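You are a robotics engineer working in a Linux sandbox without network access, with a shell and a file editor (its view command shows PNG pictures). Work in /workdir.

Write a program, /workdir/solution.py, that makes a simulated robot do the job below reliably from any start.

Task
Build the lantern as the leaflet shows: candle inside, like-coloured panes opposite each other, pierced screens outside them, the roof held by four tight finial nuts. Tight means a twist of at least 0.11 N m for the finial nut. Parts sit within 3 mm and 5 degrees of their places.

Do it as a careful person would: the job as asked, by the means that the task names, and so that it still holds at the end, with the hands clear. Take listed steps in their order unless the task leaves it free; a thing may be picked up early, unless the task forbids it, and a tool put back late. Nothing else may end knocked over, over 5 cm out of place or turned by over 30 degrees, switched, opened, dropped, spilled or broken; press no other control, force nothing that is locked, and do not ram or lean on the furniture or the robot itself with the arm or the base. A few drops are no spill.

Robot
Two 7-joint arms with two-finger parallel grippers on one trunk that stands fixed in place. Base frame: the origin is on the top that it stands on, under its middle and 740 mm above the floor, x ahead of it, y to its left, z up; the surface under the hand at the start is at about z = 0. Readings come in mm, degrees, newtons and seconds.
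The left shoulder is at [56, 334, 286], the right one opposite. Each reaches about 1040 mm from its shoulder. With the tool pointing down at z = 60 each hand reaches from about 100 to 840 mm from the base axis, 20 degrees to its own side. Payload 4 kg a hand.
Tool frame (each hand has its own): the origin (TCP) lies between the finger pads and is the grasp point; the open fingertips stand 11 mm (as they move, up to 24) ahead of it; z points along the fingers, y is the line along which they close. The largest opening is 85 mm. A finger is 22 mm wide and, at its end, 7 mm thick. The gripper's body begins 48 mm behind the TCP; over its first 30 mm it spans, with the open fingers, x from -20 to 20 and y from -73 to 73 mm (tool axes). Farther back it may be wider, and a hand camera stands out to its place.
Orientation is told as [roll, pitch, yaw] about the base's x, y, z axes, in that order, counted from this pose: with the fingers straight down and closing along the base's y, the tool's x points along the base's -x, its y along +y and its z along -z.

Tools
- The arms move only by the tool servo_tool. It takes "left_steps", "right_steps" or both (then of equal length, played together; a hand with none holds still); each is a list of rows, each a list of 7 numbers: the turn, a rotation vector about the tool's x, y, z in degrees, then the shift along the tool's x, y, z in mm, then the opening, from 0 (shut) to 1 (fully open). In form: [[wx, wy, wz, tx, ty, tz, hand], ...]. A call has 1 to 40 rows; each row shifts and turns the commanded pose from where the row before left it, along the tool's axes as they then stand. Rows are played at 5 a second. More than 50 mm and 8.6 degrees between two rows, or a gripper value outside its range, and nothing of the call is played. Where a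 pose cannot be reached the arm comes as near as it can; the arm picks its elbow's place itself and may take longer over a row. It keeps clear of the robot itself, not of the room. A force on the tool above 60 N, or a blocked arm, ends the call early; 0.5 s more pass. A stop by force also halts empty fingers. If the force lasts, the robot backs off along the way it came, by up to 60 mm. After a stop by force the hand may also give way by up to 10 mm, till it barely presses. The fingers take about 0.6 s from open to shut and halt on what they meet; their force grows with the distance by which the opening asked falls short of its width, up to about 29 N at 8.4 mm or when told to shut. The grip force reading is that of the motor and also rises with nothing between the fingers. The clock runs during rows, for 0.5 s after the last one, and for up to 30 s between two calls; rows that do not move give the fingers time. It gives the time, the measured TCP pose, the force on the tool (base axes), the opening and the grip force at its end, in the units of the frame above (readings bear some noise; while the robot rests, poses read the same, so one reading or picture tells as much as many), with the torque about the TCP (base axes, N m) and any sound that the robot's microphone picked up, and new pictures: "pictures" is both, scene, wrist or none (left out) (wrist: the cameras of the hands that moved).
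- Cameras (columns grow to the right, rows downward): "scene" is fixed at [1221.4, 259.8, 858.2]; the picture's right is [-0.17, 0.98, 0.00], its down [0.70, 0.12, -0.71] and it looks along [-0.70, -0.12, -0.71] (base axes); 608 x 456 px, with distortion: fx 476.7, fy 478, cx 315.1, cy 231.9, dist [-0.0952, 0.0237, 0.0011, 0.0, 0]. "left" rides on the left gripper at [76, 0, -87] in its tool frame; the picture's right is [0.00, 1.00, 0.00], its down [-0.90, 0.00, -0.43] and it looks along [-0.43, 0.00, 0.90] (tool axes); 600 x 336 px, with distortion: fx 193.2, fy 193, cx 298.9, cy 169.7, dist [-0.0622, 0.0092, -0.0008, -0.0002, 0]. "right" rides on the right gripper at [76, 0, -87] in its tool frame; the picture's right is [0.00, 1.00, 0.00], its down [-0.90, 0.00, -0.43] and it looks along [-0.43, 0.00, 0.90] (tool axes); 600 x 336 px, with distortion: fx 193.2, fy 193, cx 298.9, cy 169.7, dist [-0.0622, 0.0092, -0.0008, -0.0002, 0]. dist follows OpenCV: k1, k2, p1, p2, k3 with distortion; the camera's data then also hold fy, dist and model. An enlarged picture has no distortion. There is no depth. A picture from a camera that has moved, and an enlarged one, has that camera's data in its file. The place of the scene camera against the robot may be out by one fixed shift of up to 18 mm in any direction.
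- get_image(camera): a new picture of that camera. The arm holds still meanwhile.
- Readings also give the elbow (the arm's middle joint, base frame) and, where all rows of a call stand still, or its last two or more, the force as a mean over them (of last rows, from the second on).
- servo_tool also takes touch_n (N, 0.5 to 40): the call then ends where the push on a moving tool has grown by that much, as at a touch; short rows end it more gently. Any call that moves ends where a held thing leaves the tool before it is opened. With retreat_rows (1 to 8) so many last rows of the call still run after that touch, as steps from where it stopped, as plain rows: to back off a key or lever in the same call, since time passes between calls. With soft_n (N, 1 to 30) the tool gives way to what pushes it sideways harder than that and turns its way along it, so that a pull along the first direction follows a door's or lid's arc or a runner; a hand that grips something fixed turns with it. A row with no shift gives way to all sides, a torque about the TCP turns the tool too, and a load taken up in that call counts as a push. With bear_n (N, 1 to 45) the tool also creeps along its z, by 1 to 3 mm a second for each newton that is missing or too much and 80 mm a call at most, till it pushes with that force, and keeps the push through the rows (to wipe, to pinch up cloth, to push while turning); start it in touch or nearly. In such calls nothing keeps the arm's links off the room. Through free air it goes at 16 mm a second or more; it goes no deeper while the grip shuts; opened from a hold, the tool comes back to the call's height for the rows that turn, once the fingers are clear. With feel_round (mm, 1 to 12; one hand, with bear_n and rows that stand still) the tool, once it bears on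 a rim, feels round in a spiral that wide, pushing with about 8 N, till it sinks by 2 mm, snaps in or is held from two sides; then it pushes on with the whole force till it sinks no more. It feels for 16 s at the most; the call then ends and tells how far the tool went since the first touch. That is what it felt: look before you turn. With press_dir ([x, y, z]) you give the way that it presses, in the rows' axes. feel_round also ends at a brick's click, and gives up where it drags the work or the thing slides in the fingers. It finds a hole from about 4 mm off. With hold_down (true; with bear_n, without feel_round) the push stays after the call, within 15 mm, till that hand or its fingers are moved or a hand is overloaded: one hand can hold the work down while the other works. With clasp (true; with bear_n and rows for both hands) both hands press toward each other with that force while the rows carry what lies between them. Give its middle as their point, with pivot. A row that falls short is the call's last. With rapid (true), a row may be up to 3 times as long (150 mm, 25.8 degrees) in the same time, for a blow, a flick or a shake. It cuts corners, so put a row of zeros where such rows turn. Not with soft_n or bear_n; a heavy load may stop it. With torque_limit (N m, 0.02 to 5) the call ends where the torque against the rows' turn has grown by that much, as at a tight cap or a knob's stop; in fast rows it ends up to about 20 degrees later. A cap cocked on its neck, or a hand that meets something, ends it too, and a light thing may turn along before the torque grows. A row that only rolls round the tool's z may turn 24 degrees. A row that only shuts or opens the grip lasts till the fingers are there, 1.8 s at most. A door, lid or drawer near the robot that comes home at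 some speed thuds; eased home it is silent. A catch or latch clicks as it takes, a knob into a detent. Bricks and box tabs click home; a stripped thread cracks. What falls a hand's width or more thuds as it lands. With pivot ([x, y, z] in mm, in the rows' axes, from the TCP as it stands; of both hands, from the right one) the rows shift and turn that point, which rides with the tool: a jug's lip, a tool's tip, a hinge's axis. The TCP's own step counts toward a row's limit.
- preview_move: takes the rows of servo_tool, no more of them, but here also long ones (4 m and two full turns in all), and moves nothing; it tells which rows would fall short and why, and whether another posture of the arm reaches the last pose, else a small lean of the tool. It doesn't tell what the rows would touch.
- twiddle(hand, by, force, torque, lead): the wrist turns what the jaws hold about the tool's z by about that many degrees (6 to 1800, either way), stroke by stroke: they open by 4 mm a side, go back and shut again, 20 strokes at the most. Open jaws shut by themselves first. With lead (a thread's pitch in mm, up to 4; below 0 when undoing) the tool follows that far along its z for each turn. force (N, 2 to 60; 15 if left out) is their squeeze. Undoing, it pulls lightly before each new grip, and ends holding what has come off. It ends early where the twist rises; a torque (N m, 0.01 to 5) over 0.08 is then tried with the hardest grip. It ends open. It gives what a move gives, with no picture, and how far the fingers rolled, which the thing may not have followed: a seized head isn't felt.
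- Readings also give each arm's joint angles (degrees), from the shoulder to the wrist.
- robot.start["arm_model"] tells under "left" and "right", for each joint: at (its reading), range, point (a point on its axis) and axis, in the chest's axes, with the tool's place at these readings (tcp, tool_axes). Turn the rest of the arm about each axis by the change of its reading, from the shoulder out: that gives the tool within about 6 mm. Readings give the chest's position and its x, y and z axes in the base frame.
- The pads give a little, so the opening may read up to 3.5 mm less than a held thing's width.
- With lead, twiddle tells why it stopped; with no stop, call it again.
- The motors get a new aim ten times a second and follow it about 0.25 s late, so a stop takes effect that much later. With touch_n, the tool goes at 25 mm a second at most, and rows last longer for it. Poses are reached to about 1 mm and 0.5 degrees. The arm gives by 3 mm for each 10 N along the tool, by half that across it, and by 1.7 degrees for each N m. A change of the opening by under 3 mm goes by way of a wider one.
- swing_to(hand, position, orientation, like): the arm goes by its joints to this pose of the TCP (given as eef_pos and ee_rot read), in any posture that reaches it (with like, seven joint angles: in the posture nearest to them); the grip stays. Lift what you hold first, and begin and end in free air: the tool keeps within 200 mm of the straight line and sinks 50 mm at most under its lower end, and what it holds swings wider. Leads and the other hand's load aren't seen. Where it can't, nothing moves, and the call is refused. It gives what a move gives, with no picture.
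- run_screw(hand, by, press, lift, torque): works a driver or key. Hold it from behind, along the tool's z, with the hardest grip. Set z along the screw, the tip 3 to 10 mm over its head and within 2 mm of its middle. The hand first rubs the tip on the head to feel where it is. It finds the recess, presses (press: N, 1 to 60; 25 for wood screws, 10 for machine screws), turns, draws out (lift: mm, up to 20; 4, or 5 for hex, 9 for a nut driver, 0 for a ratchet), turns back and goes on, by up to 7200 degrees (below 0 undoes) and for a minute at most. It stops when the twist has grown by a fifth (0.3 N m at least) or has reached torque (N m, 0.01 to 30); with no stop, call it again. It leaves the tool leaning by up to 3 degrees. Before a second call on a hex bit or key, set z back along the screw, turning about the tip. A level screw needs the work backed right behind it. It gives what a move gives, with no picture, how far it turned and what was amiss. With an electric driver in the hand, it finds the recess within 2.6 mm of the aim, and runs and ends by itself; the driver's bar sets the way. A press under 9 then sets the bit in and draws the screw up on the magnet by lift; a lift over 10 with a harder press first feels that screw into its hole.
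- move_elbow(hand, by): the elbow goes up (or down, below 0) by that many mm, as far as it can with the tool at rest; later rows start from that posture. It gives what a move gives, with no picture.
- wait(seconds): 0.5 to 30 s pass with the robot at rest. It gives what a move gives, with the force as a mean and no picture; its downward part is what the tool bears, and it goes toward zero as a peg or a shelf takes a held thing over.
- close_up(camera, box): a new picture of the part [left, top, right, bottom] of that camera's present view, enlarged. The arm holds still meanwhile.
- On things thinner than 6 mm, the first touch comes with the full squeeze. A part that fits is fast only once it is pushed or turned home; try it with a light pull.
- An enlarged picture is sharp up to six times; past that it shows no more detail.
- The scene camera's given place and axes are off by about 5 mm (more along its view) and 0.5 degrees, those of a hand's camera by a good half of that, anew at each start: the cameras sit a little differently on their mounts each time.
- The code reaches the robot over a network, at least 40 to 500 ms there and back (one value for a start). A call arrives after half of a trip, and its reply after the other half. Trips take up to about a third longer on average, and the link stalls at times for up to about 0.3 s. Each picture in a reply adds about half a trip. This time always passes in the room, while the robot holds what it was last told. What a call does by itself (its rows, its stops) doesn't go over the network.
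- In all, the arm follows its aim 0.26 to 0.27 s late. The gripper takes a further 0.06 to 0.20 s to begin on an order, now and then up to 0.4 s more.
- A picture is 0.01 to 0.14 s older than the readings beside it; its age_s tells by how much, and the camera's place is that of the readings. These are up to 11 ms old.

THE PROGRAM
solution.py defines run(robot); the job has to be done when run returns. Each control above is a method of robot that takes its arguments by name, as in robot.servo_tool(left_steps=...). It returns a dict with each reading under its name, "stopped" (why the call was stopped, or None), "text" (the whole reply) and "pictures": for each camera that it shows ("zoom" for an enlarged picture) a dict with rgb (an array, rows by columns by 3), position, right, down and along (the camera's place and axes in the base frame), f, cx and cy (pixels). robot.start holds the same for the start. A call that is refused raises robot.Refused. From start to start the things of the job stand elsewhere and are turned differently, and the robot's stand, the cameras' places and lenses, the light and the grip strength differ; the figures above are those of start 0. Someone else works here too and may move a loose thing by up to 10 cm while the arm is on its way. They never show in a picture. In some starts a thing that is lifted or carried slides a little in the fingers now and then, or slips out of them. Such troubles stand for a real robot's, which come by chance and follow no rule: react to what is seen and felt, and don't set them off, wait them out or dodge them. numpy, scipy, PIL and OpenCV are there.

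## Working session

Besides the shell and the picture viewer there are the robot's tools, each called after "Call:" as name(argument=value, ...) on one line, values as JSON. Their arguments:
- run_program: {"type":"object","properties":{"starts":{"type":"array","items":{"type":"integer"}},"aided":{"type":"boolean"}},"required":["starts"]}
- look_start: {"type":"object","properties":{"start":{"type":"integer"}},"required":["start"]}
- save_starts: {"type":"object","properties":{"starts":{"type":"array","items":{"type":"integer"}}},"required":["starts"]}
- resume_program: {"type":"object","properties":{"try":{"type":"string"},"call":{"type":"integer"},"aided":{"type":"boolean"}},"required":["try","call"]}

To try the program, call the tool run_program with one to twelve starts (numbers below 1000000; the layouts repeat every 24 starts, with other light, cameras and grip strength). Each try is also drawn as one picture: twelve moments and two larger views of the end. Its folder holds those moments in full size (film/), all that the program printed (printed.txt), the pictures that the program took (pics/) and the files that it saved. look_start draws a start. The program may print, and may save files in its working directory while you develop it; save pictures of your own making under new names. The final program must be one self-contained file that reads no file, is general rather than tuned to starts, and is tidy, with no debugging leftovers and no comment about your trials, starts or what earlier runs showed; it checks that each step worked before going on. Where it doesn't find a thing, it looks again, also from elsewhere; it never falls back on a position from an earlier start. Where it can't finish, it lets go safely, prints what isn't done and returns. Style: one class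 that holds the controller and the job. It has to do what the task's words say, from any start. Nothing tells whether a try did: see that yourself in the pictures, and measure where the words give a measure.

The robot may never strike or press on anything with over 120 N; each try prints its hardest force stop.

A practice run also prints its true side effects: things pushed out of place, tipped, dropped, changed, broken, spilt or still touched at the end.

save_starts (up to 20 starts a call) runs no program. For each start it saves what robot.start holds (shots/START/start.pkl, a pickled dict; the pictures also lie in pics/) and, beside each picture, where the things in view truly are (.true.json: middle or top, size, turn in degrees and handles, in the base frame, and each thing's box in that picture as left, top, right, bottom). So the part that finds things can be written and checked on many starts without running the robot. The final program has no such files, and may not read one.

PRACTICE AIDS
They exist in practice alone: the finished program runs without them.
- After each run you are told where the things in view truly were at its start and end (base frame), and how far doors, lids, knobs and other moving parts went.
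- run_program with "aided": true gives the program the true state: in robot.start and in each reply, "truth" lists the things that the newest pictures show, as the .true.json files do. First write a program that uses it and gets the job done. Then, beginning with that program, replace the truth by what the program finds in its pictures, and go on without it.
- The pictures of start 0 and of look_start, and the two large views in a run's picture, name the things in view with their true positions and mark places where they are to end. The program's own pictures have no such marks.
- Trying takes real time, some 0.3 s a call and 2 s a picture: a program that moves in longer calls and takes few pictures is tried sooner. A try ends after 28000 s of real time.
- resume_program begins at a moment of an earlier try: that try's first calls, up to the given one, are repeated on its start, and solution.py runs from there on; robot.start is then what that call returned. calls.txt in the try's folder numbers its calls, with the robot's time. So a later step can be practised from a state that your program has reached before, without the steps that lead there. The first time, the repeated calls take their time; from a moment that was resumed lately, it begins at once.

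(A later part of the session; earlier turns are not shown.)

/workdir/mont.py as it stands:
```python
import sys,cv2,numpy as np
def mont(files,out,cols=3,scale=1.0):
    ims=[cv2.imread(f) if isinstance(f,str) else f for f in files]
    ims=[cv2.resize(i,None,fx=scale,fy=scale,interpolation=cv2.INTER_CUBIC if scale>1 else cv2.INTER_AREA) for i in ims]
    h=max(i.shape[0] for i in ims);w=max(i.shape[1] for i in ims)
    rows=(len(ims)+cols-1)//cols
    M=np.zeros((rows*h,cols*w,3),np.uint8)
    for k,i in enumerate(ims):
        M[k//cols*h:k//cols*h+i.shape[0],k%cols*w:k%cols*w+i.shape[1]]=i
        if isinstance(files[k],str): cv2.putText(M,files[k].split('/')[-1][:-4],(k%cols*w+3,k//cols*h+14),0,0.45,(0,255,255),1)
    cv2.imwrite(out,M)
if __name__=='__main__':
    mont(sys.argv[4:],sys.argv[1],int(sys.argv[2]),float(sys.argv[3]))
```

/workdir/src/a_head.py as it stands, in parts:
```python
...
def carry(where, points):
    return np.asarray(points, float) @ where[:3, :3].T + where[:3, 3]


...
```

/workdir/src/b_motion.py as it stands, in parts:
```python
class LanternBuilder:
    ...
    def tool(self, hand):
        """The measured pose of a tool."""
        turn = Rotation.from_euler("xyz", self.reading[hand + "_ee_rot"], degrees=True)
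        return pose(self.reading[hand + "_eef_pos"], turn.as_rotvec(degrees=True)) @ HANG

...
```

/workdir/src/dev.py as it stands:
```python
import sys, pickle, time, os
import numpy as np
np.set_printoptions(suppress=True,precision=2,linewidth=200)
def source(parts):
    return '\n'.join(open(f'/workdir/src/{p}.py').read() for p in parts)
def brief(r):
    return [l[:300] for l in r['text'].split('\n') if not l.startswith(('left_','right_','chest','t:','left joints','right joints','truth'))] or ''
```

Call:
run_program(starts=[5,11,13,19,22,12], aided=true)

```text
start 5: the program crashed; ended at 82 s after 44 calls; force stops 1, the hardest at 60 N; side effects: none; picture: runs/017_start5/film.png
truly, at the start (base frame, mm): lantern frame middle [422.0, 49.0, 80.0], turned -104.0 degrees; pierced screen middle [187.0, -180.0, 70.0], turned -43.0 degrees; pierced screen middle [223.0, -142.0, 70.0], turned -43.0 degrees; pierced screen middle [259.0, -104.0, 70.0], turned -43.0 degrees; pierced screen middle [294.0, -67.0, 70.0], turned -43.0 degrees; orange pane middle [94.0, -90.0, 70.0], turned -43.0 degrees; purple pane middle [129.0, -52.0, 70.0], turned -43.0 degrees; orange pane middle [165.0, -15.0, 70.0], turned -43.0 degrees; purple pane middle [200.0, 23.0, 70.0], turned -43.0 degrees; pillar candle middle [563.0, 416.0, 51.0], turned -158.0 degrees; lantern roof middle [502.0, 304.0, 48.0], turned -135.0 degrees; finial nut middle [549.0, 115.0, 11.0], turned 137.0 degrees; finial nut middle [622.0, 178.0, 23.0], turned 38.0 degrees; finial nut middle [682.0, 162.0, 15.0], turned 119.0 degrees; finial nut middle [716.0, 376.0, 15.0], turned -36.0 degrees; lantern roof board middle [569.0, 294.0, 4.0], turned 45.0 degrees
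truly, at the end (base frame, mm): lantern frame middle [422.0, 49.0, 80.0], turned -104.0 degrees; pierced screen middle [187.0, -180.0, 70.0], turned -43.0 degrees; pierced screen middle [223.0, -142.0, 70.0], turned -43.0 degrees; pierced screen middle [259.0, -104.0, 70.0], turned -43.0 degrees; pierced screen middle [294.0, -67.0, 70.0], turned -43.0 degrees; orange pane middle [94.0, -90.0, 70.0], turned -43.0 degrees; purple pane middle [129.0, -52.0, 70.0], turned -43.0 degrees; orange pane middle [165.0, -15.0, 70.0], turned -43.0 degrees; purple pane middle [200.0, 23.0, 70.0], turned -43.0 degrees; pillar candle middle [563.0, 416.0, 51.0], turned -158.0 degrees; lantern roof middle [502.0, 304.0, 48.0], turned -135.0 degrees; finial nut middle [549.0, 115.0, 11.0], turned 137.0 degrees; finial nut middle [622.0, 178.0, 23.0], turned 38.0 degrees; finial nut middle [682.0, 162.0, 15.0], turned 119.0 degrees; finial nut middle [716.0, 376.0, 15.0], turned -36.0 degrees; lantern roof board middle [569.0, 294.0, 4.0], turned 45.0 degrees
Traceback (most recent call last):
  File "solution.py", line 47, in run
    b.travel(h,g); add(n+' hover',b.snap(h,c,size),t)
    ~~~~~~~~^^^^^
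  File "<string>", line 216, in travel
RuntimeError: the left arm was stopped on its way

start 11: the program ran to its end; ended at 168 s after 102 calls; force stops 0; side effects: none; picture: runs/017_start11/film.png
truly, at the start (base frame, mm): lantern frame middle [477.0, 0.0, 80.0], turned -57.0 degrees; pierced screen middle [271.0, -237.0, 70.0], turned -38.0 degrees; pierced screen middle [303.0, -196.0, 70.0], turned -38.0 degrees; pierced screen middle [336.0, -155.0, 70.0], turned -38.0 degrees; pierced screen middle [368.0, -115.0, 70.0], turned -38.0 degrees; orange pane middle [170.0, -155.0, 70.0], turned -38.0 degrees; purple pane middle [202.0, -115.0, 70.0], turned -38.0 degrees; orange pane middle [234.0, -74.0, 70.0], turned -38.0 degrees; purple pane middle [267.0, -33.0, 70.0], turned -38.0 degrees; pillar candle middle [682.0, 301.0, 51.0], turned -158.0 degrees; lantern roof middle [565.0, 209.0, 48.0], turned 168.0 degrees; finial nut middle [619.0, -20.0, 15.0], turned -18.0 degrees; finial nut middle [734.0, 68.0, 10.0], turned 158.0 degrees; finial nut middle [835.0, 185.0, 15.0], turned -86.0 degrees; finial nut middle [756.0, 251.0, 23.0], turned 143.0 degrees; lantern roof board middle [640.0, 223.0, 4.0], turned 45.0 degrees
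truly, at the end (base frame, mm): lantern frame middle [477.0, 0.0, 80.0], turned -57.0 degrees; pierced screen middle [271.0, -237.0, 70.0], turned -38.0 degrees; pierced screen middle [303.0, -196.0, 70.0], turned -38.0 degrees; pierced screen middle [336.0, -155.0, 70.0], turned -38.0 degrees; pierced screen middle [368.0, -115.0, 70.0], turned -38.0 degrees; orange pane middle [170.0, -155.0, 70.0], turned -38.0 degrees; purple pane middle [202.0, -115.0, 70.0], turned -38.0 degrees; orange pane middle [234.0, -74.0, 70.0], turned -38.0 degrees; purple pane middle [267.0, -33.0, 70.0], turned -38.0 degrees; pillar candle middle [682.0, 301.0, 51.0], turned -158.0 degrees; lantern roof middle [565.0, 209.0, 48.0], turned 168.0 degrees; finial nut middle [619.0, -20.0, 15.0], turned -18.0 degrees; finial nut middle [734.0, 68.0, 10.0], turned 158.0 degrees; finial nut middle [835.0, 185.0, 15.0], turned -86.0 degrees; finial nut middle [756.0, 251.0, 23.0], turned 143.0 degrees; lantern leaflet middle [482.0, 512.0, 133.0], turned 40.0 degrees

start 13: the program ran to its end; ended at 181 s after 103 calls; force stops 0; side effects: none; picture: runs/017_start13/film.png
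truly, at the start (base frame, mm): lantern frame middle [385.0, 108.0, 80.0], turned 129.0 degrees; pierced screen middle [273.0, -236.0, 70.0], turned -42.0 degrees; pierced screen middle [308.0, -197.0, 70.0], turned -42.0 degrees; pierced screen middle [343.0, -159.0, 70.0], turned -42.0 degrees; pierced screen middle [378.0, -120.0, 70.0], turned -42.0 degrees; orange pane middle [178.0, -147.0, 70.0], turned -42.0 degrees; purple pane middle [213.0, -109.0, 70.0], turned -42.0 degrees; orange pane middle [248.0, -70.0, 70.0], turned -42.0 degrees; purple pane middle [283.0, -32.0, 70.0], turned -42.0 degrees; pillar candle middle [696.0, 410.0, 43.0], turned 176.0 degrees; lantern roof middle [586.0, 260.0, 48.0], turned -137.0 degrees; finial nut middle [553.0, 1.0, 15.0], turned 168.0 degrees; finial nut middle [643.0, 31.0, 15.0], turned -65.0 degrees; finial nut middle [759.0, 122.0, 11.0], turned 39.0 degrees; finial nut middle [722.0, 307.0, 23.0], turned 153.0 degrees; lantern leaflet middle [470.0, 523.0, 133.0], turned 62.0 degrees
truly, at the end (base frame, mm): lantern frame middle [385.0, 108.0, 80.0], turned 129.0 degrees; pierced screen middle [273.0, -236.0, 70.0], turned -42.0 degrees; pierced screen middle [308.0, -197.0, 70.0], turned -42.0 degrees; pierced screen middle [343.0, -159.0, 70.0], turned -42.0 degrees; pierced screen middle [378.0, -120.0, 70.0], turned -42.0 degrees; orange pane middle [178.0, -147.0, 70.0], turned -42.0 degrees; purple pane middle [213.0, -109.0, 70.0], turned -42.0 degrees; orange pane middle [248.0, -70.0, 70.0], turned -42.0 degrees; purple pane middle [283.0, -32.0, 70.0], turned -42.0 degrees; pillar candle middle [696.0, 410.0, 43.0], turned 176.0 degrees; lantern roof middle [586.0, 260.0, 48.0], turned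 -137.0 degrees; finial nut middle [553.0, 1.0, 15.0], turned 168.0 degrees; finial nut middle [643.0, 31.0, 15.0], turned -65.0 degrees; finial nut middle [759.0, 122.0, 11.0], turned 39.0 degrees; finial nut middle [722.0, 307.0, 23.0], turned 153.0 degrees; lantern leaflet middle [470.0, 523.0, 133.0], turned 62.0 degrees

start 19: the program ran to its end; ended at 194 s after 102 calls; force stops 0; side effects: none; picture: runs/017_start19/film.png
truly, at the start (base frame, mm): lantern frame middle [466.0, 14.0, 80.0], turned 98.0 degrees; pierced screen middle [231.0, -216.0, 70.0], turned -41.0 degrees; pierced screen middle [265.0, -177.0, 70.0], turned -41.0 degrees; pierced screen middle [299.0, -137.0, 70.0], turned -41.0 degrees; pierced screen middle [333.0, -98.0, 70.0], turned -41.0 degrees; orange pane middle [133.0, -130.0, 70.0], turned -41.0 degrees; purple pane middle [167.0, -91.0, 70.0], turned -41.0 degrees; orange pane middle [201.0, -52.0, 70.0], turned -41.0 degrees; purple pane middle [235.0, -12.0, 70.0], turned -41.0 degrees; pillar candle middle [723.0, 283.0, 51.0], turned 168.0 degrees; lantern roof middle [547.0, 239.0, 48.0], turned -8.0 degrees; finial nut middle [597.0, 97.0, 23.0], turned 106.0 degrees; finial nut middle [652.0, 143.0, 23.0], turned -39.0 degrees; finial nut middle [786.0, 164.0, 11.0], turned -165.0 degrees; finial nut middle [731.0, 390.0, 15.0], turned -161.0 degrees; lantern roof board middle [621.0, 239.0, 4.0], turned 45.0 degrees
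truly, at the end (base frame, mm): lantern frame middle [466.0, 14.0, 80.0], turned 98.0 degrees; pierced screen middle [231.0, -216.0, 70.0], turned -41.0 degrees; pierced screen middle [265.0, -177.0, 70.0], turned -41.0 degrees; pierced screen middle [299.0, -137.0, 70.0], turned -41.0 degrees; pierced screen middle [333.0, -98.0, 70.0], turned -41.0 degrees; orange pane middle [133.0, -130.0, 70.0], turned -41.0 degrees; purple pane middle [167.0, -91.0, 70.0], turned -41.0 degrees; orange pane middle [201.0, -52.0, 70.0], turned -41.0 degrees; purple pane middle [235.0, -12.0, 70.0], turned -41.0 degrees; pillar candle middle [723.0, 283.0, 51.0], turned 168.0 degrees; lantern roof middle [547.0, 239.0, 48.0], turned -8.0 degrees; finial nut middle [597.0, 97.0, 23.0], turned 106.0 degrees; finial nut middle [652.0, 143.0, 23.0], turned -39.0 degrees; finial nut middle [786.0, 164.0, 11.0], turned -165.0 degrees; finial nut middle [774.0, 332.0, 15.0], turned -161.0 degrees; lantern leaflet middle [412.0, 513.0, 133.0], turned 44.0 degrees

start 22: the program ran to its end; ended at 179 s after 102 calls; force stops 0; side effects: none; picture: runs/017_start22/film.png
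truly, at the start (base frame, mm): lantern frame middle [425.0, 25.0, 80.0], turned 65.0 degrees; pierced screen middle [269.0, -240.0, 70.0], turned -45.0 degrees; pierced screen middle [306.0, -203.0, 70.0], turned -45.0 degrees; pierced screen middle [343.0, -166.0, 70.0], turned -45.0 degrees; pierced screen middle [380.0, -129.0, 70.0], turned -45.0 degrees; orange pane middle [178.0, -147.0, 70.0], turned -45.0 degrees; purple pane middle [215.0, -110.0, 70.0], turned -45.0 degrees; orange pane middle [252.0, -73.0, 70.0], turned -45.0 degrees; purple pane middle [289.0, -37.0, 70.0], turned -45.0 degrees; pillar candle middle [784.0, 406.0, 22.0], turned -52.0 degrees; lantern roof middle [578.0, 241.0, 48.0], turned 44.0 degrees; finial nut middle [621.0, 32.0, 15.0], turned -116.0 degrees; finial nut middle [719.0, 229.0, 23.0], turned -87.0 degrees; finial nut middle [770.0, 120.0, 15.0], turned -121.0 degrees; finial nut middle [777.0, 287.0, 23.0], turned 93.0 degrees; lantern sheet board middle [279.0, -138.0, 15.0], turned 45.0 degrees
truly, at the end (base frame, mm): lantern frame middle [425.0, 25.0, 80.0], turned 65.0 degrees; pierced screen middle [269.0, -240.0, 70.0], turned -45.0 degrees; pierced screen middle [306.0, -203.0, 70.0], turned -45.0 degrees; pierced screen middle [343.0, -166.0, 70.0], turned -45.0 degrees; pierced screen middle [380.0, -129.0, 70.0], turned -45.0 degrees; orange pane middle [178.0, -147.0, 70.0], turned -45.0 degrees; purple pane middle [215.0, -110.0, 70.0], turned -45.0 degrees; orange pane middle [252.0, -73.0, 70.0], turned -45.0 degrees; purple pane middle [289.0, -37.0, 70.0], turned -45.0 degrees; pillar candle middle [784.0, 406.0, 22.0], turned -52.0 degrees; lantern roof middle [578.0, 241.0, 48.0], turned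 44.0 degrees; finial nut middle [621.0, 32.0, 15.0], turned -116.0 degrees; finial nut middle [719.0, 229.0, 23.0], turned -87.0 degrees; finial nut middle [770.0, 120.0, 15.0], turned -121.0 degrees; finial nut middle [777.0, 287.0, 23.0], turned 93.0 degrees; lantern leaflet middle [457.0, 476.0, 133.0], turned 48.0 degrees

start 12: the program ran to its end; ended at 169 s after 104 calls; force stops 0; side effects: none; picture: runs/017_start12/film.png
truly, at the start (base frame, mm): lantern frame middle [307.0, 173.0, 80.0], turned 25.0 degrees; pierced screen middle [222.0, -201.0, 70.0], turned -46.0 degrees; pierced screen middle [260.0, -165.0, 70.0], turned -46.0 degrees; pierced screen middle [297.0, -128.0, 70.0], turned -46.0 degrees; pierced screen middle [334.0, -92.0, 70.0], turned -46.0 degrees; orange pane middle [132.0, -107.0, 70.0], turned -46.0 degrees; purple pane middle [170.0, -71.0, 70.0], turned -46.0 degrees; orange pane middle [207.0, -34.0, 70.0], turned -46.0 degrees; purple pane middle [244.0, 2.0, 70.0], turned -46.0 degrees; pillar candle middle [684.0, 481.0, 43.0], turned 93.0 degrees; lantern roof middle [544.0, 272.0, 48.0], turned -134.0 degrees; finial nut middle [454.0, 22.0, 15.0], turned -172.0 degrees; finial nut middle [686.0, 97.0, 15.0], turned -136.0 degrees; finial nut middle [735.0, 158.0, 15.0], turned 176.0 degrees; finial nut middle [787.0, 260.0, 23.0], turned 1.0 degrees; lantern leaflet middle [441.0, 531.0, 133.0], turned 31.0 degrees
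truly, at the end (base frame, mm): lantern frame middle [307.0, 173.0, 80.0], turned 25.0 degrees; pierced screen middle [222.0, -201.0, 70.0], turned -46.0 degrees; pierced screen middle [260.0, -165.0, 70.0], turned -46.0 degrees; pierced screen middle [297.0, -128.0, 70.0], turned -46.0 degrees; pierced screen middle [334.0, -92.0, 70.0], turned -46.0 degrees; orange pane middle [132.0, -107.0, 70.0], turned -46.0 degrees; purple pane middle [170.0, -71.0, 70.0], turned -46.0 degrees; orange pane middle [207.0, -34.0, 70.0], turned -46.0 degrees; purple pane middle [244.0, 2.0, 70.0], turned -46.0 degrees; pillar candle middle [684.0, 481.0, 43.0], turned 93.0 degrees; lantern roof middle [544.0, 272.0, 48.0], turned -134.0 degrees; finial nut middle [454.0, 22.0, 15.0], turned -172.0 degrees; finial nut middle [686.0, 97.0, 15.0], turned -136.0 degrees; finial nut middle [735.0, 158.0, 15.0], turned 176.0 degrees; finial nut middle [787.0, 260.0, 23.0], turned 1.0 degrees; lantern leaflet middle [441.0, 531.0, 133.0], turned 31.0 degrees
```

```bash
cd /workdir; head -8 runs/017_start5/out.txt | cut -c1-200; head -8 runs/017_start13/out.txt | cut -c1-200; grep -h "\['" runs/017*/out.txt | cut -c1-300 | head
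```

```text
7 r p [339.9, -370.8, 375.9] [0.0, 0.1, 180.0] e [-0.1  0.8  0.1] [ 0.   0.1 -0. ] J [ 9 -5 16 98  1 86  7] tw -8 el [27.5, -342.0, 707.9] [  29. -415.  697.] 
13 l p [440.1, 399.7, 375.9] [0.1, 0.0, -180.0] e [0.1 0.3 0.1] [-0.1 -0.   0. ] J [130 -12 135  84   8  88   4] tw 4 el [127.4, 380.6, 698.3] [126. 422. 691.] 
20 l p [439.8, 399.9, 376.2] [-0.1, -0.1, 179.9] e [-0.21  0.07 -0.21] [ 0.11 -0.1   0.1 ] J [-4 10  8 83 -1 87 12] tw 4 el [132.0, 339.6, 698.5] [127. 422. 691.] 
22 l p [357.9, 392.6, 383.5] [-0.1, -0.1, -167.8] e [ 0.41  0.7  -0.5 ] [ 0.1 -0.1 -0.2] J [-4 -2  8 94  0 88  0] tw 16 el [47.7, 335.6, 706.0] [ 44. 414. 698.] 
24 l p [513.5, 426.4, 383.3] [0.4, 0.2, -167.9] e [-0.37 -0.01 -0.3 ] [-0.4  0.2 -0.1] J [-6 21 10 67 -4 92  3] tw 12 el [206.5, 352.5, 678.8] [200. 426. 671.] 
27 l p [657.2, 457.3, 379.8] [-0.2, 3.5, -168.2] e [ 1.24 -0.35 -1.2 ] [0.19 0.   0.2 ] J [-10  44  10  27  -7 106   3] tw 5 el [349.6, 384.1, 586.4] [342. 419. 585.] 
30 l p [650.7, 182.1, 377.6] [0.0, 3.5, 166.1] e [-0.57  0.6   0.89] [ 0.01  0.   -0.1 ] J [ 15  44   5  28  -4 104   1] tw 5 el [340.6, 257.9, 588.4] [353. 286. 585.] 
33 l p [527.1, -62.2, 378.1] [-0.1, 3.5, 140.0] e [0.44 0.2  0.45] [ 0.1  0.  -0. ] J [ 40  44   0  28   0 105   0] tw 5 el [285.7, 146.7, 591.1] [304. 162. 585.] 
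7 r p [339.7, -370.6, 374.5] [-0.3, 0.0, 180.0] e [-0.4  0.5  1.2] [ 0.3 -0.  -0. ] J [ 1 -4  9 98  0 86  8] tw -8 el [28.3, -334.3, 705.1] [  29. -415.  697.] 
13 l p [439.6, 400.0, 376.8] [0.3, 0.0, -180.0] e [-0.5 -0.1 -1.1] [-0.3  0.   0. ] J [126 -13 128  84  10  88   2] tw 4 el [126.1, 391.8, 696.8] [127. 421. 691.] 
20 l p [439.7, 400.0, 375.4] [0.1, 0.2, 179.9] e [-0.14 -0.05  0.88] [0.06 0.2  0.1 ] J [-3 10  9 83 -2 87 13] tw 4 el [130.6, 337.5, 701.0] [126. 422. 691.] 
22 l p [358.6, 392.9, 384.3] [-0.1, -0.1, -167.7] e [ 1.08  0.44 -1.3 ] [ 0.1 -0.1 -0.3] J [-2 -1  9 94  0 88  0] tw 16 el [50.9, 334.6, 705.8] [ 44. 414. 698.] 
24 l p [513.4, 425.2, 382.4] [-0.1, -0.2, -168.2] e [-0.79  1.03  0.6 ] [ 0.1 -0.2  0.2] J [-6 21  9 67 -3 93  3] tw 12 el [210.1, 354.3, 678.6] [200. 426. 671.] 
27 l p [655.9, 457.2, 378.6] [0.1, 3.3, -167.9] e [-0.2  -0.64 -0.09] [-0.09 -0.2  -0.1 ] J [-10  44   9  27  -7 106   2] tw 5 el [348.6, 384.9, 587.3] [343. 419. 584.] 
30 l p [652.4, 182.3, 376.4] [-0.1, 3.5, 166.1] e [ 0.83 -0.07  2.18] [ 0.11 -0.   -0.1 ] J [ 15  44   4  28  -3 105   1] tw 5 el [345.6, 259.6, 587.5] [353. 286. 584.] 
33 l p [526.0, -62.5, 377.2] [0.0, 3.1, 139.9] e [-0.4   1.12  1.3 ] [-0.01 -0.4   0.1 ] J [ 40  44  -1  27   1 106   0] tw 5 el [291.1, 146.1, 585.6] [304. 162. 584.] 
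82 l p [549.1, 117.2, 102.0] [0.6, -0.3, 107.1] e [ 8.67 -2.74 -7.11] [-0.6  -0.3  -0.83] J [ 11  45 -22  83  18  56  36] tw -32 el [348.6, 279.7, 586.7] [352. 294. 587.] ['stops so far: 1, the hardest at 60 N', 'stopped in row 14 (left hand): the force on the tool passed its limit at 60 N (the read
```

```bash
cd /workdir; cat > src/data.py <<'E'
import sys,glob,pickle,cv2,numpy as np
sys.path.insert(0,'/workdir'); sys.path.insert(0,'/workdir/src')
from types import SimpleNamespace
from mont import mont
RUNS=[r for r in sorted(glob.glob('/workdir/runs/01[47]_*')) if not r.endswith('014_start5')]
def load(run):
    log,T=pickle.load(open(run+'/log.pkl','rb')); out=[]
    for tag,v in log:
        v['rgb']=cv2.imdecode(v['rgb'],1); out.append(SimpleNamespace(tag=tag,**v))
    return out,T
E
cd src; python3 -c "
from data import *
L,T=load('/workdir/runs/017_start19')
for i,v in enumerate(L):
    n=[t['centre'] for t in v.truth if 'nut' in t['name'] and t['centre'][1]>300]
    if n: print(i,v.tag,v.tool[:3,3].round(),n)
ims=[]
for r in RUNS:
    L,T=load(r)
    ims+=[v.rgb[:,134:466,::-1] for v in L if v.tag.startswith('nut') and v.target['tilt']>0]
for r in RUNS[:4]:
    L,T=load(r)
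    ims+=[v.rgb[:,134:466,::-1] for v in L if v.tag.startswith('nut') and v.target['tilt']==0][4:8]
for r in RUNS[:3]:
    L,T=load(r)
    ims+=[v.rgb[:,134:466,::-1] for v in L if v.tag.startswith('candle')]
mont(ims,'../pics/m.png',8,.66)
"
```

```text
0 survey [357. 393. 383.] [[731.0, 390.0, 15.0]]
1 survey [513. 426. 382.] [[731.0, 390.0, 15.0]]
2 survey [655. 456. 378.] [[731.0, 390.0, 15.0]]
3 survey [652. 183. 378.] [[731.0, 390.0, 15.0]]
4 survey [527. -61. 377.] [[731.0, 390.0, 15.0]]
5 survey [415.  33. 382.] [[731.0, 390.0, 15.0]]
6 survey [509. 217. 382.] [[731.0, 390.0, 15.0]]
7 survey [354. 256. 382.] [[731.0, 390.0, 15.0]]
8 survey [292. 135. 382.] [[731.0, 390.0, 15.0]]
9 frame [483.  18. 212.] [[731.0, 390.0, 15.0]]
10 frame [407.  60. 303.] [[731.0, 390.0, 15.0]]
11 frame [481.   2. 208.] [[731.0, 390.0, 15.0]]
12 frame [446. -32. 248.] [[731.0, 390.0, 15.0]]
13 candle [601. 195. 269.] [[731.0, 390.0, 15.0]]
14 candle [647. 289. 267.] [[731.0, 390.0, 15.0]]
15 candle [615. 388. 269.] [[731.0, 390.0, 15.0]]
16 candle hover [722. 283. 141.] [[731.0, 390.0, 15.0]]
17 nut [454.  56. 268.] [[731.0, 390.0, 15.0]]
18 nut [528. 128. 267.] [[731.0, 390.0, 15.0]]
19 nut [530. 230. 268.] [[731.0, 390.0, 15.0]]
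20 nut hover [597.  97.  93.] [[731.0, 390.0, 15.0]]
21 nut [514.  87. 269.] [[731.0, 390.0, 15.0]]
22 nut [579. 167. 268.] [[731.0, 390.0, 15.0]]
23 nut [571. 270. 268.] [[731.0, 390.0, 15.0]]
24 nut hover [652. 143.  93.] [[731.0, 390.0, 15.0]]
25 nut [652.  94. 269.] [[731.0, 390.0, 15.0]]
26 nut [718. 180. 264.] [[731.0, 390.0, 15.0]]
27 nut [696. 286. 268.] [[731.0, 390.0, 15.0]]
28 nut hover [779. 166.  81.] [[731.0, 390.0, 15.0]]
29 nut [625. 282. 269.] [[731.0, 390.0, 15.0]]
30 nut [656. 384. 268.] [[731.0, 390.0, 15.0]]
31 nut [609. 476. 268.] [[731.0, 390.0, 15.0]]
32 nut hover [730. 390.  85.] [[774.0, 332.0, 15.0]]
33 roof [418. 169. 267.] [[774.0, 332.0, 15.0]]
34 roof [472. 253. 267.] [[774.0, 332.0, 15.0]]
35 roof [452. 350. 268.] [[774.0, 332.0, 15.0]]
36 roof hover [547. 239. 138.] [[774.0, 332.0, 15.0]]
37 survey [ 210. -243.  383.] [[774.0, 332.0, 15.0]]
38 survey [ 342. -166.  382.] [[774.0, 332.0, 15.0]]
39 survey [214. -43. 382.] [[774.0, 332.0, 15.0]]
40 survey [ 141. -175.  381.] [[774.0, 332.0, 15.0]]
41 frame [466.  31. 213.] [[774.0, 332.0, 15.0]]
42 frame [407. -35. 303.] [[774.0, 332.0, 15.0]]
43 frame [479.  26. 206.] [[774.0, 332.0, 15.0]]
44 frame [507. -15. 248.] [[774.0, 332.0, 15.0]]
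45 sheet [ 191. -181.  205.] [[774.0, 332.0, 15.0]]
46 sheet [ 259. -103.  204.] [[774.0, 332.0, 15.0]]
47 sheet [276. -49. 205.] [[774.0, 332.0, 15.0]]
48 sheet [ 208. -128.  205.] [[774.0, 332.0, 15.0]]
```

View /workdir/pics/m.png

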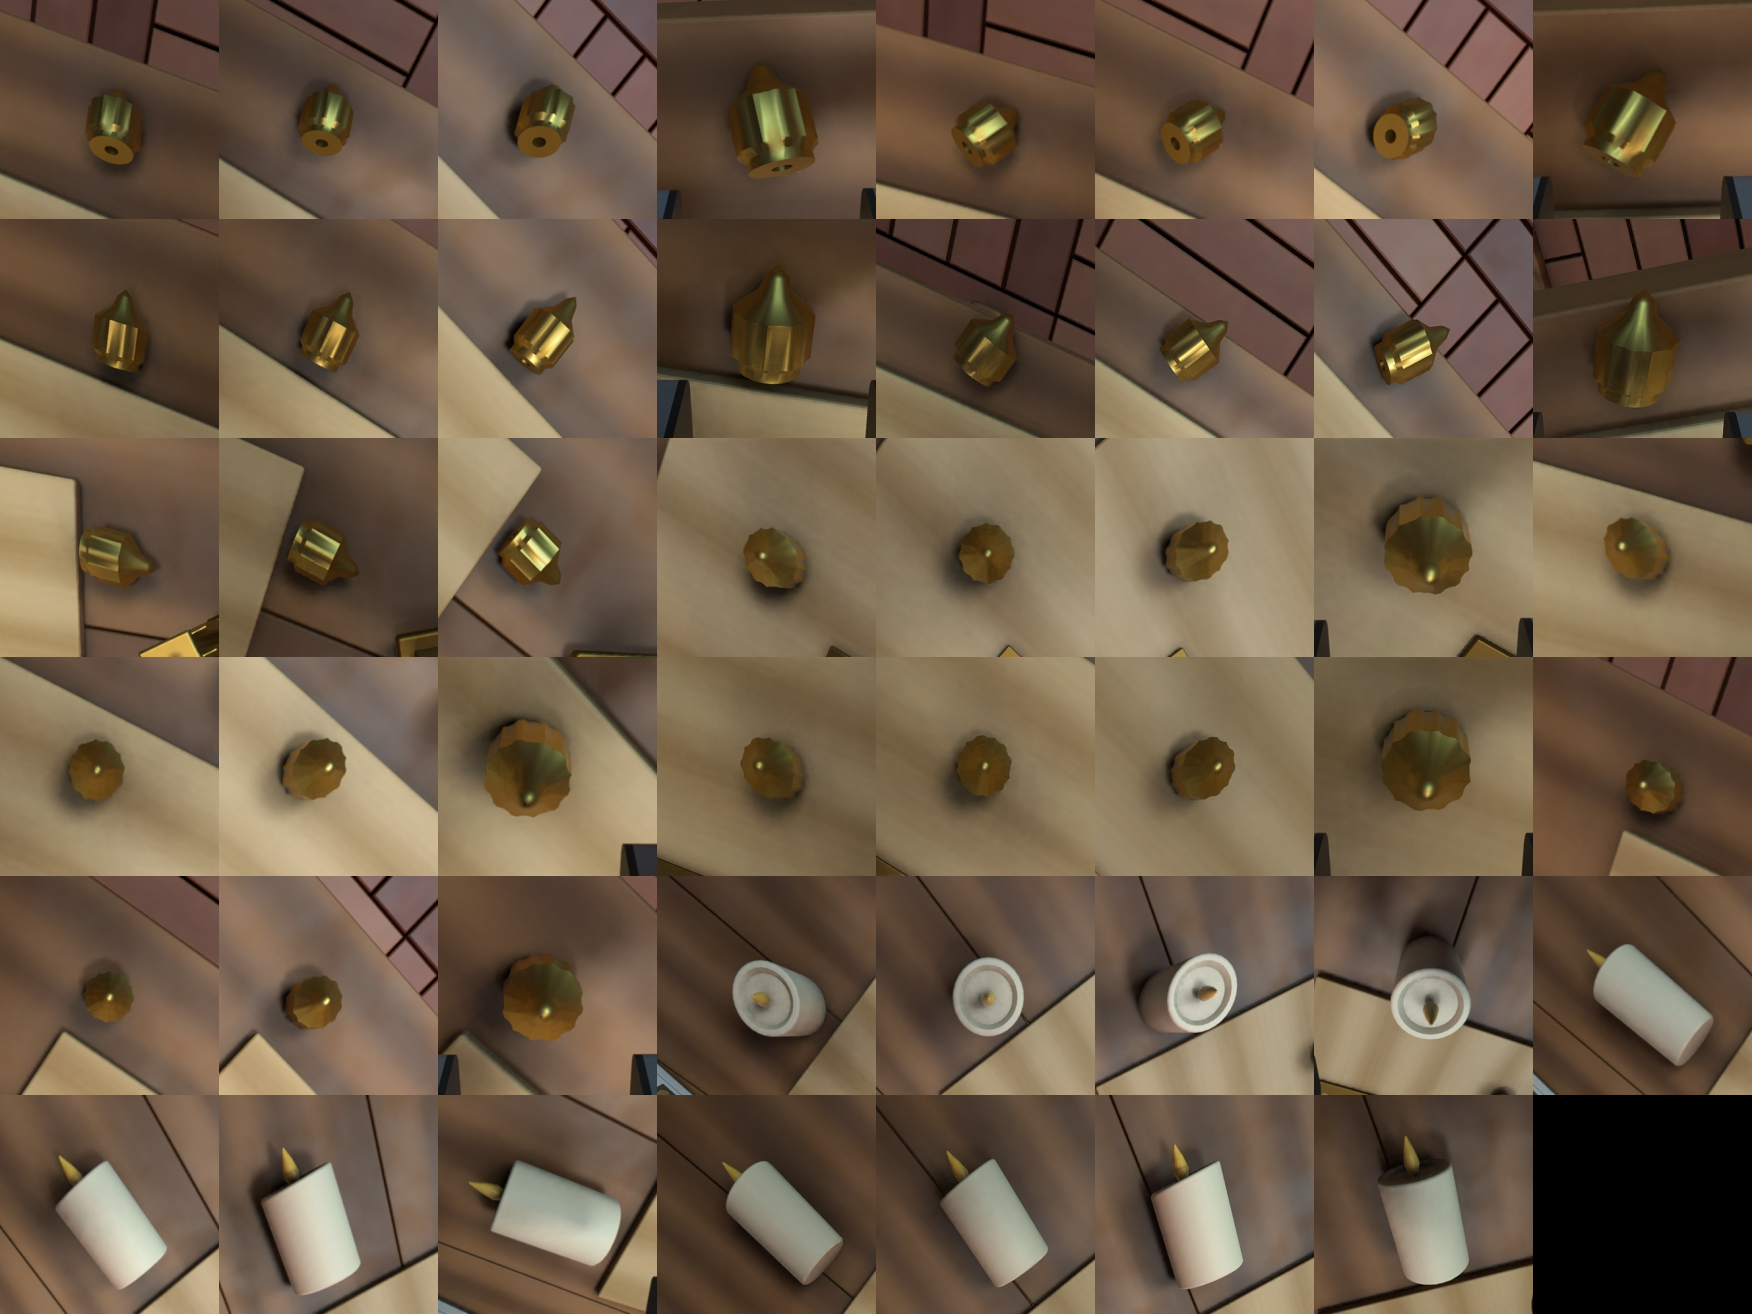

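```bash
cd /workdir/src; cat > col.py <<'E'
from data import *
from dev import *
exec(source(['a_head']))
def proj(v,P):
    c=carry(inv(v.tool@MOUNT),P); return c[...,:2]/c[...,2:]*v.focus+v.middle
ims=[]
for r in RUNS:
    L,T=load(r)
    for h in('left','right'):
        S=[v for v in L if v.tag=='survey' and v.hand==h]
        if not S: continue
        f=np.concatenate([np.log(v.rgb[::4,::4].reshape(-1,3)+4.) for v in S]); a=f[:,0]-f[:,1]; b=f[:,1]-f[:,2]
        H=np.histogram2d(b,a,bins=(150,130),range=((-.4,1.6),(-.3,1.1)))[0]
        im=cv2.applyColorMap((np.log(1+H)*36).clip(0,255).astype(np.uint8),cv2.COLORMAP_JET); im=cv2.resize(im,None,fx=2,fy=2,interpolation=0)
        for g in (0,.5,1): cv2.line(im,(0,int((g+.4)*150)),(999,int((g+.4)*150)),(255,255,255)); cv2.line(im,(int((g+.3)/1.4*260),0),(int((g+.3)/1.4*260),999),(255,255,255))
        cv2.putText(im,r[-7:]+h,(3,290),0,.45,(255,255,255)); ims.append(im)
        print(r[-7:],h,np.median(a).round(2),np.median(b).round(2),np.exp(np.median(f,0)).round())
mont(ims[:14],'../pics/m.png',7)
E
python3 col.py
```

```text
_start1 left 0.2 0.2 [117.  96.  79.]
_start1 right 0.27 0.23 [113.  87.  71.]
_start2 left 0.21 0.23 [125. 101.  81.]
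_start2 right 0.21 0.2 [119.  97.  82.]
_start6 left 0.22 0.25 [104.  83.  66.]
_start6 right 0.22 0.21 [110.  89.  75.]
start11 left 0.24 0.27 [130. 100.  78.]
start11 right 0.3 0.29 [120.  89.  69.]
start12 left 0.22 0.22 [117.  93.  77.]
start12 right 0.24 0.23 [121.  95.  78.]
start13 left 0.22 0.26 [114.  92.  71.]
start13 right 0.28 0.26 [123.  94.  75.]
start19 left 0.2 0.22 [117.  94.  76.]
start19 right 0.29 0.24 [121.  91.  74.]
start22 left 0.2 0.21 [113.  92.  75.]
start22 right 0.27 0.23 [128.  99.  81.]
_start5 left 0.23 0.25 [113.  90.  71.]
```

View /workdir/pics/m.png

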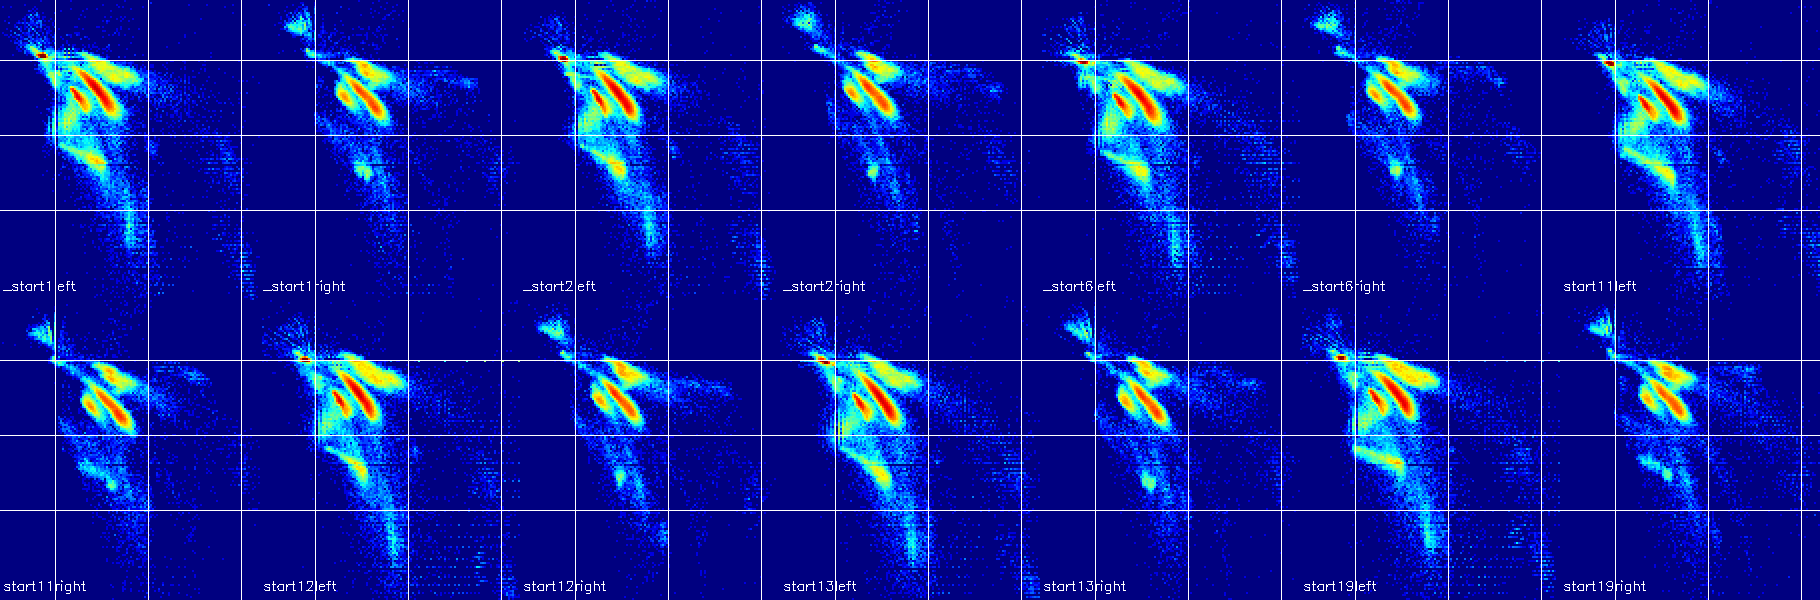

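```bash
cd /workdir/src; cat > col2.py <<'E'
from data import *
from dev import *
exec(source(['a_head']))
def proj(v,P):
    c=carry(inv(v.tool@MOUNT),P); return c[...,:2]/c[...,2:]*v.focus+v.middle
ims=[];ims2=[]
for r in RUNS:
    L,T=load(r)
    t=[t for t in T if 'candle' in t['name']][0]; c=np.array(t['centre'])+[0,0,22]
    o=[]
    for v in L:
        if v.tag not in('survey','candle','candle hover') or v.hand!='left': continue
        u=proj(v,c)
        if not(20<u[0]<580 and 20<u[1]<312): continue
        s=v.focus/norm(c-carry(v.tool@MOUNT,(0,0,0))); k=int(9*s)
        f=np.log(v.rgb+4.); p=np.median(f[int(u[1])-k:int(u[1])+k,int(u[0])-k:int(u[0])+k].reshape(-1,3),0)
        o.append(f"{p[0]-p[1]:.2f},{p[1]-p[2]:.2f},{np.exp(p[2]):.0f}/{np.median(v.rgb[...,2]):.0f}")
    print(r[-7:],t['tilt'],o)
for r in RUNS[:6:2]+RUNS[5:6]:
    L,T=load(r)
    for v in (L[1],L[6]):
        f=cv2.GaussianBlur(np.log(v.rgb+4.),(0,0),1); a=f[...,0]-f[...,1]; b=f[...,1]-f[...,2]
        brass=np.clip((b-.6*a-.38)/.1,-1,1)*(a<.62)-(a>=.62)
        wax=np.clip((.09-a)/.04,-1,1)
        wax=np.minimum(wax,np.clip((f[...,2]-np.log(100))/.2,-1,1))
        ims+=[v.rgb[...,::-1],np.dstack([wax,brass,brass]).clip(-1,1).__mul__(127).__add__(128).astype(np.uint8)]
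mont(ims,'../pics/m.png',4,.75)
E
python3 col2.py
```

```text
_start1 0 ['0.02,0.11,160/75', '0.05,0.11,140/75', '0.03,0.13,140/80', '0.08,0.24,99/45', '0.06,0.21,114/69', '0.06,0.10,134/82', '0.02,0.08,150/71']
_start2 90 ['-0.00,0.10,203/113', '-0.01,0.09,209/78', '-0.01,0.10,170/72', '-0.01,0.10,165/78', '-0.01,0.09,153/48', '-0.01,0.09,191/79', '-0.00,0.09,201/86', '-0.01,0.10,165/62']
_start6 90 ['0.01,0.12,165/59', '0.01,0.12,139/57', '0.01,0.12,131/41', '0.02,0.12,142/57', '0.01,0.11,189/77', '0.01,0.11,147/56']
start11 0 ['0.04,0.14,183/98', '0.05,0.14,193/75', '0.07,0.15,149/63', '0.06,0.15,192/69', '0.07,0.15,157/78', '0.07,0.16,128/52', '0.06,0.14,170/84', '0.04,0.14,193/108', '0.06,0.16,137/85']
start12 0 ['0.08,0.18,165/98', '0.03,0.11,169/69', '0.03,0.13,153/68', '0.04,0.13,133/76', '0.08,0.15,121/50', '0.05,0.13,133/70', '0.10,0.17,120/78', '0.04,0.15,124/62']
start13 0 ['0.11,0.17,119/86', '0.02,0.13,143/58', '0.12,0.49,81/66', '0.15,0.54,76/77', '0.11,0.40,72/41', '0.06,0.22,113/67', '0.02,0.12,147/77', '0.03,0.13,142/67']
start19 0 ['0.07,0.10,147/82', '-0.01,0.09,204/75', '0.01,0.11,149/65', '0.00,0.11,192/69', '0.02,0.13,148/74', '0.01,0.12,122/49', '0.02,0.10,146/79', '0.05,0.10,167/92', '0.00,0.10,146/88']
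start22 90 ['-0.02,0.07,197/70', '-0.01,0.07,146/62', '-0.02,0.07,143/44', '-0.03,0.08,166/63', '-0.03,0.07,185/73', '-0.03,0.08,175/72']
_start5 0 ['0.05,0.15,167/76', '0.02,0.15,157/63', '0.11,0.46,111/69', '0.05,0.17,134/65', '0.17,0.48,95/63', '0.10,0.27,100/50', '0.05,0.15,139/66', '0.10,0.20,133/95', '0.05,0.16,112/70']
```

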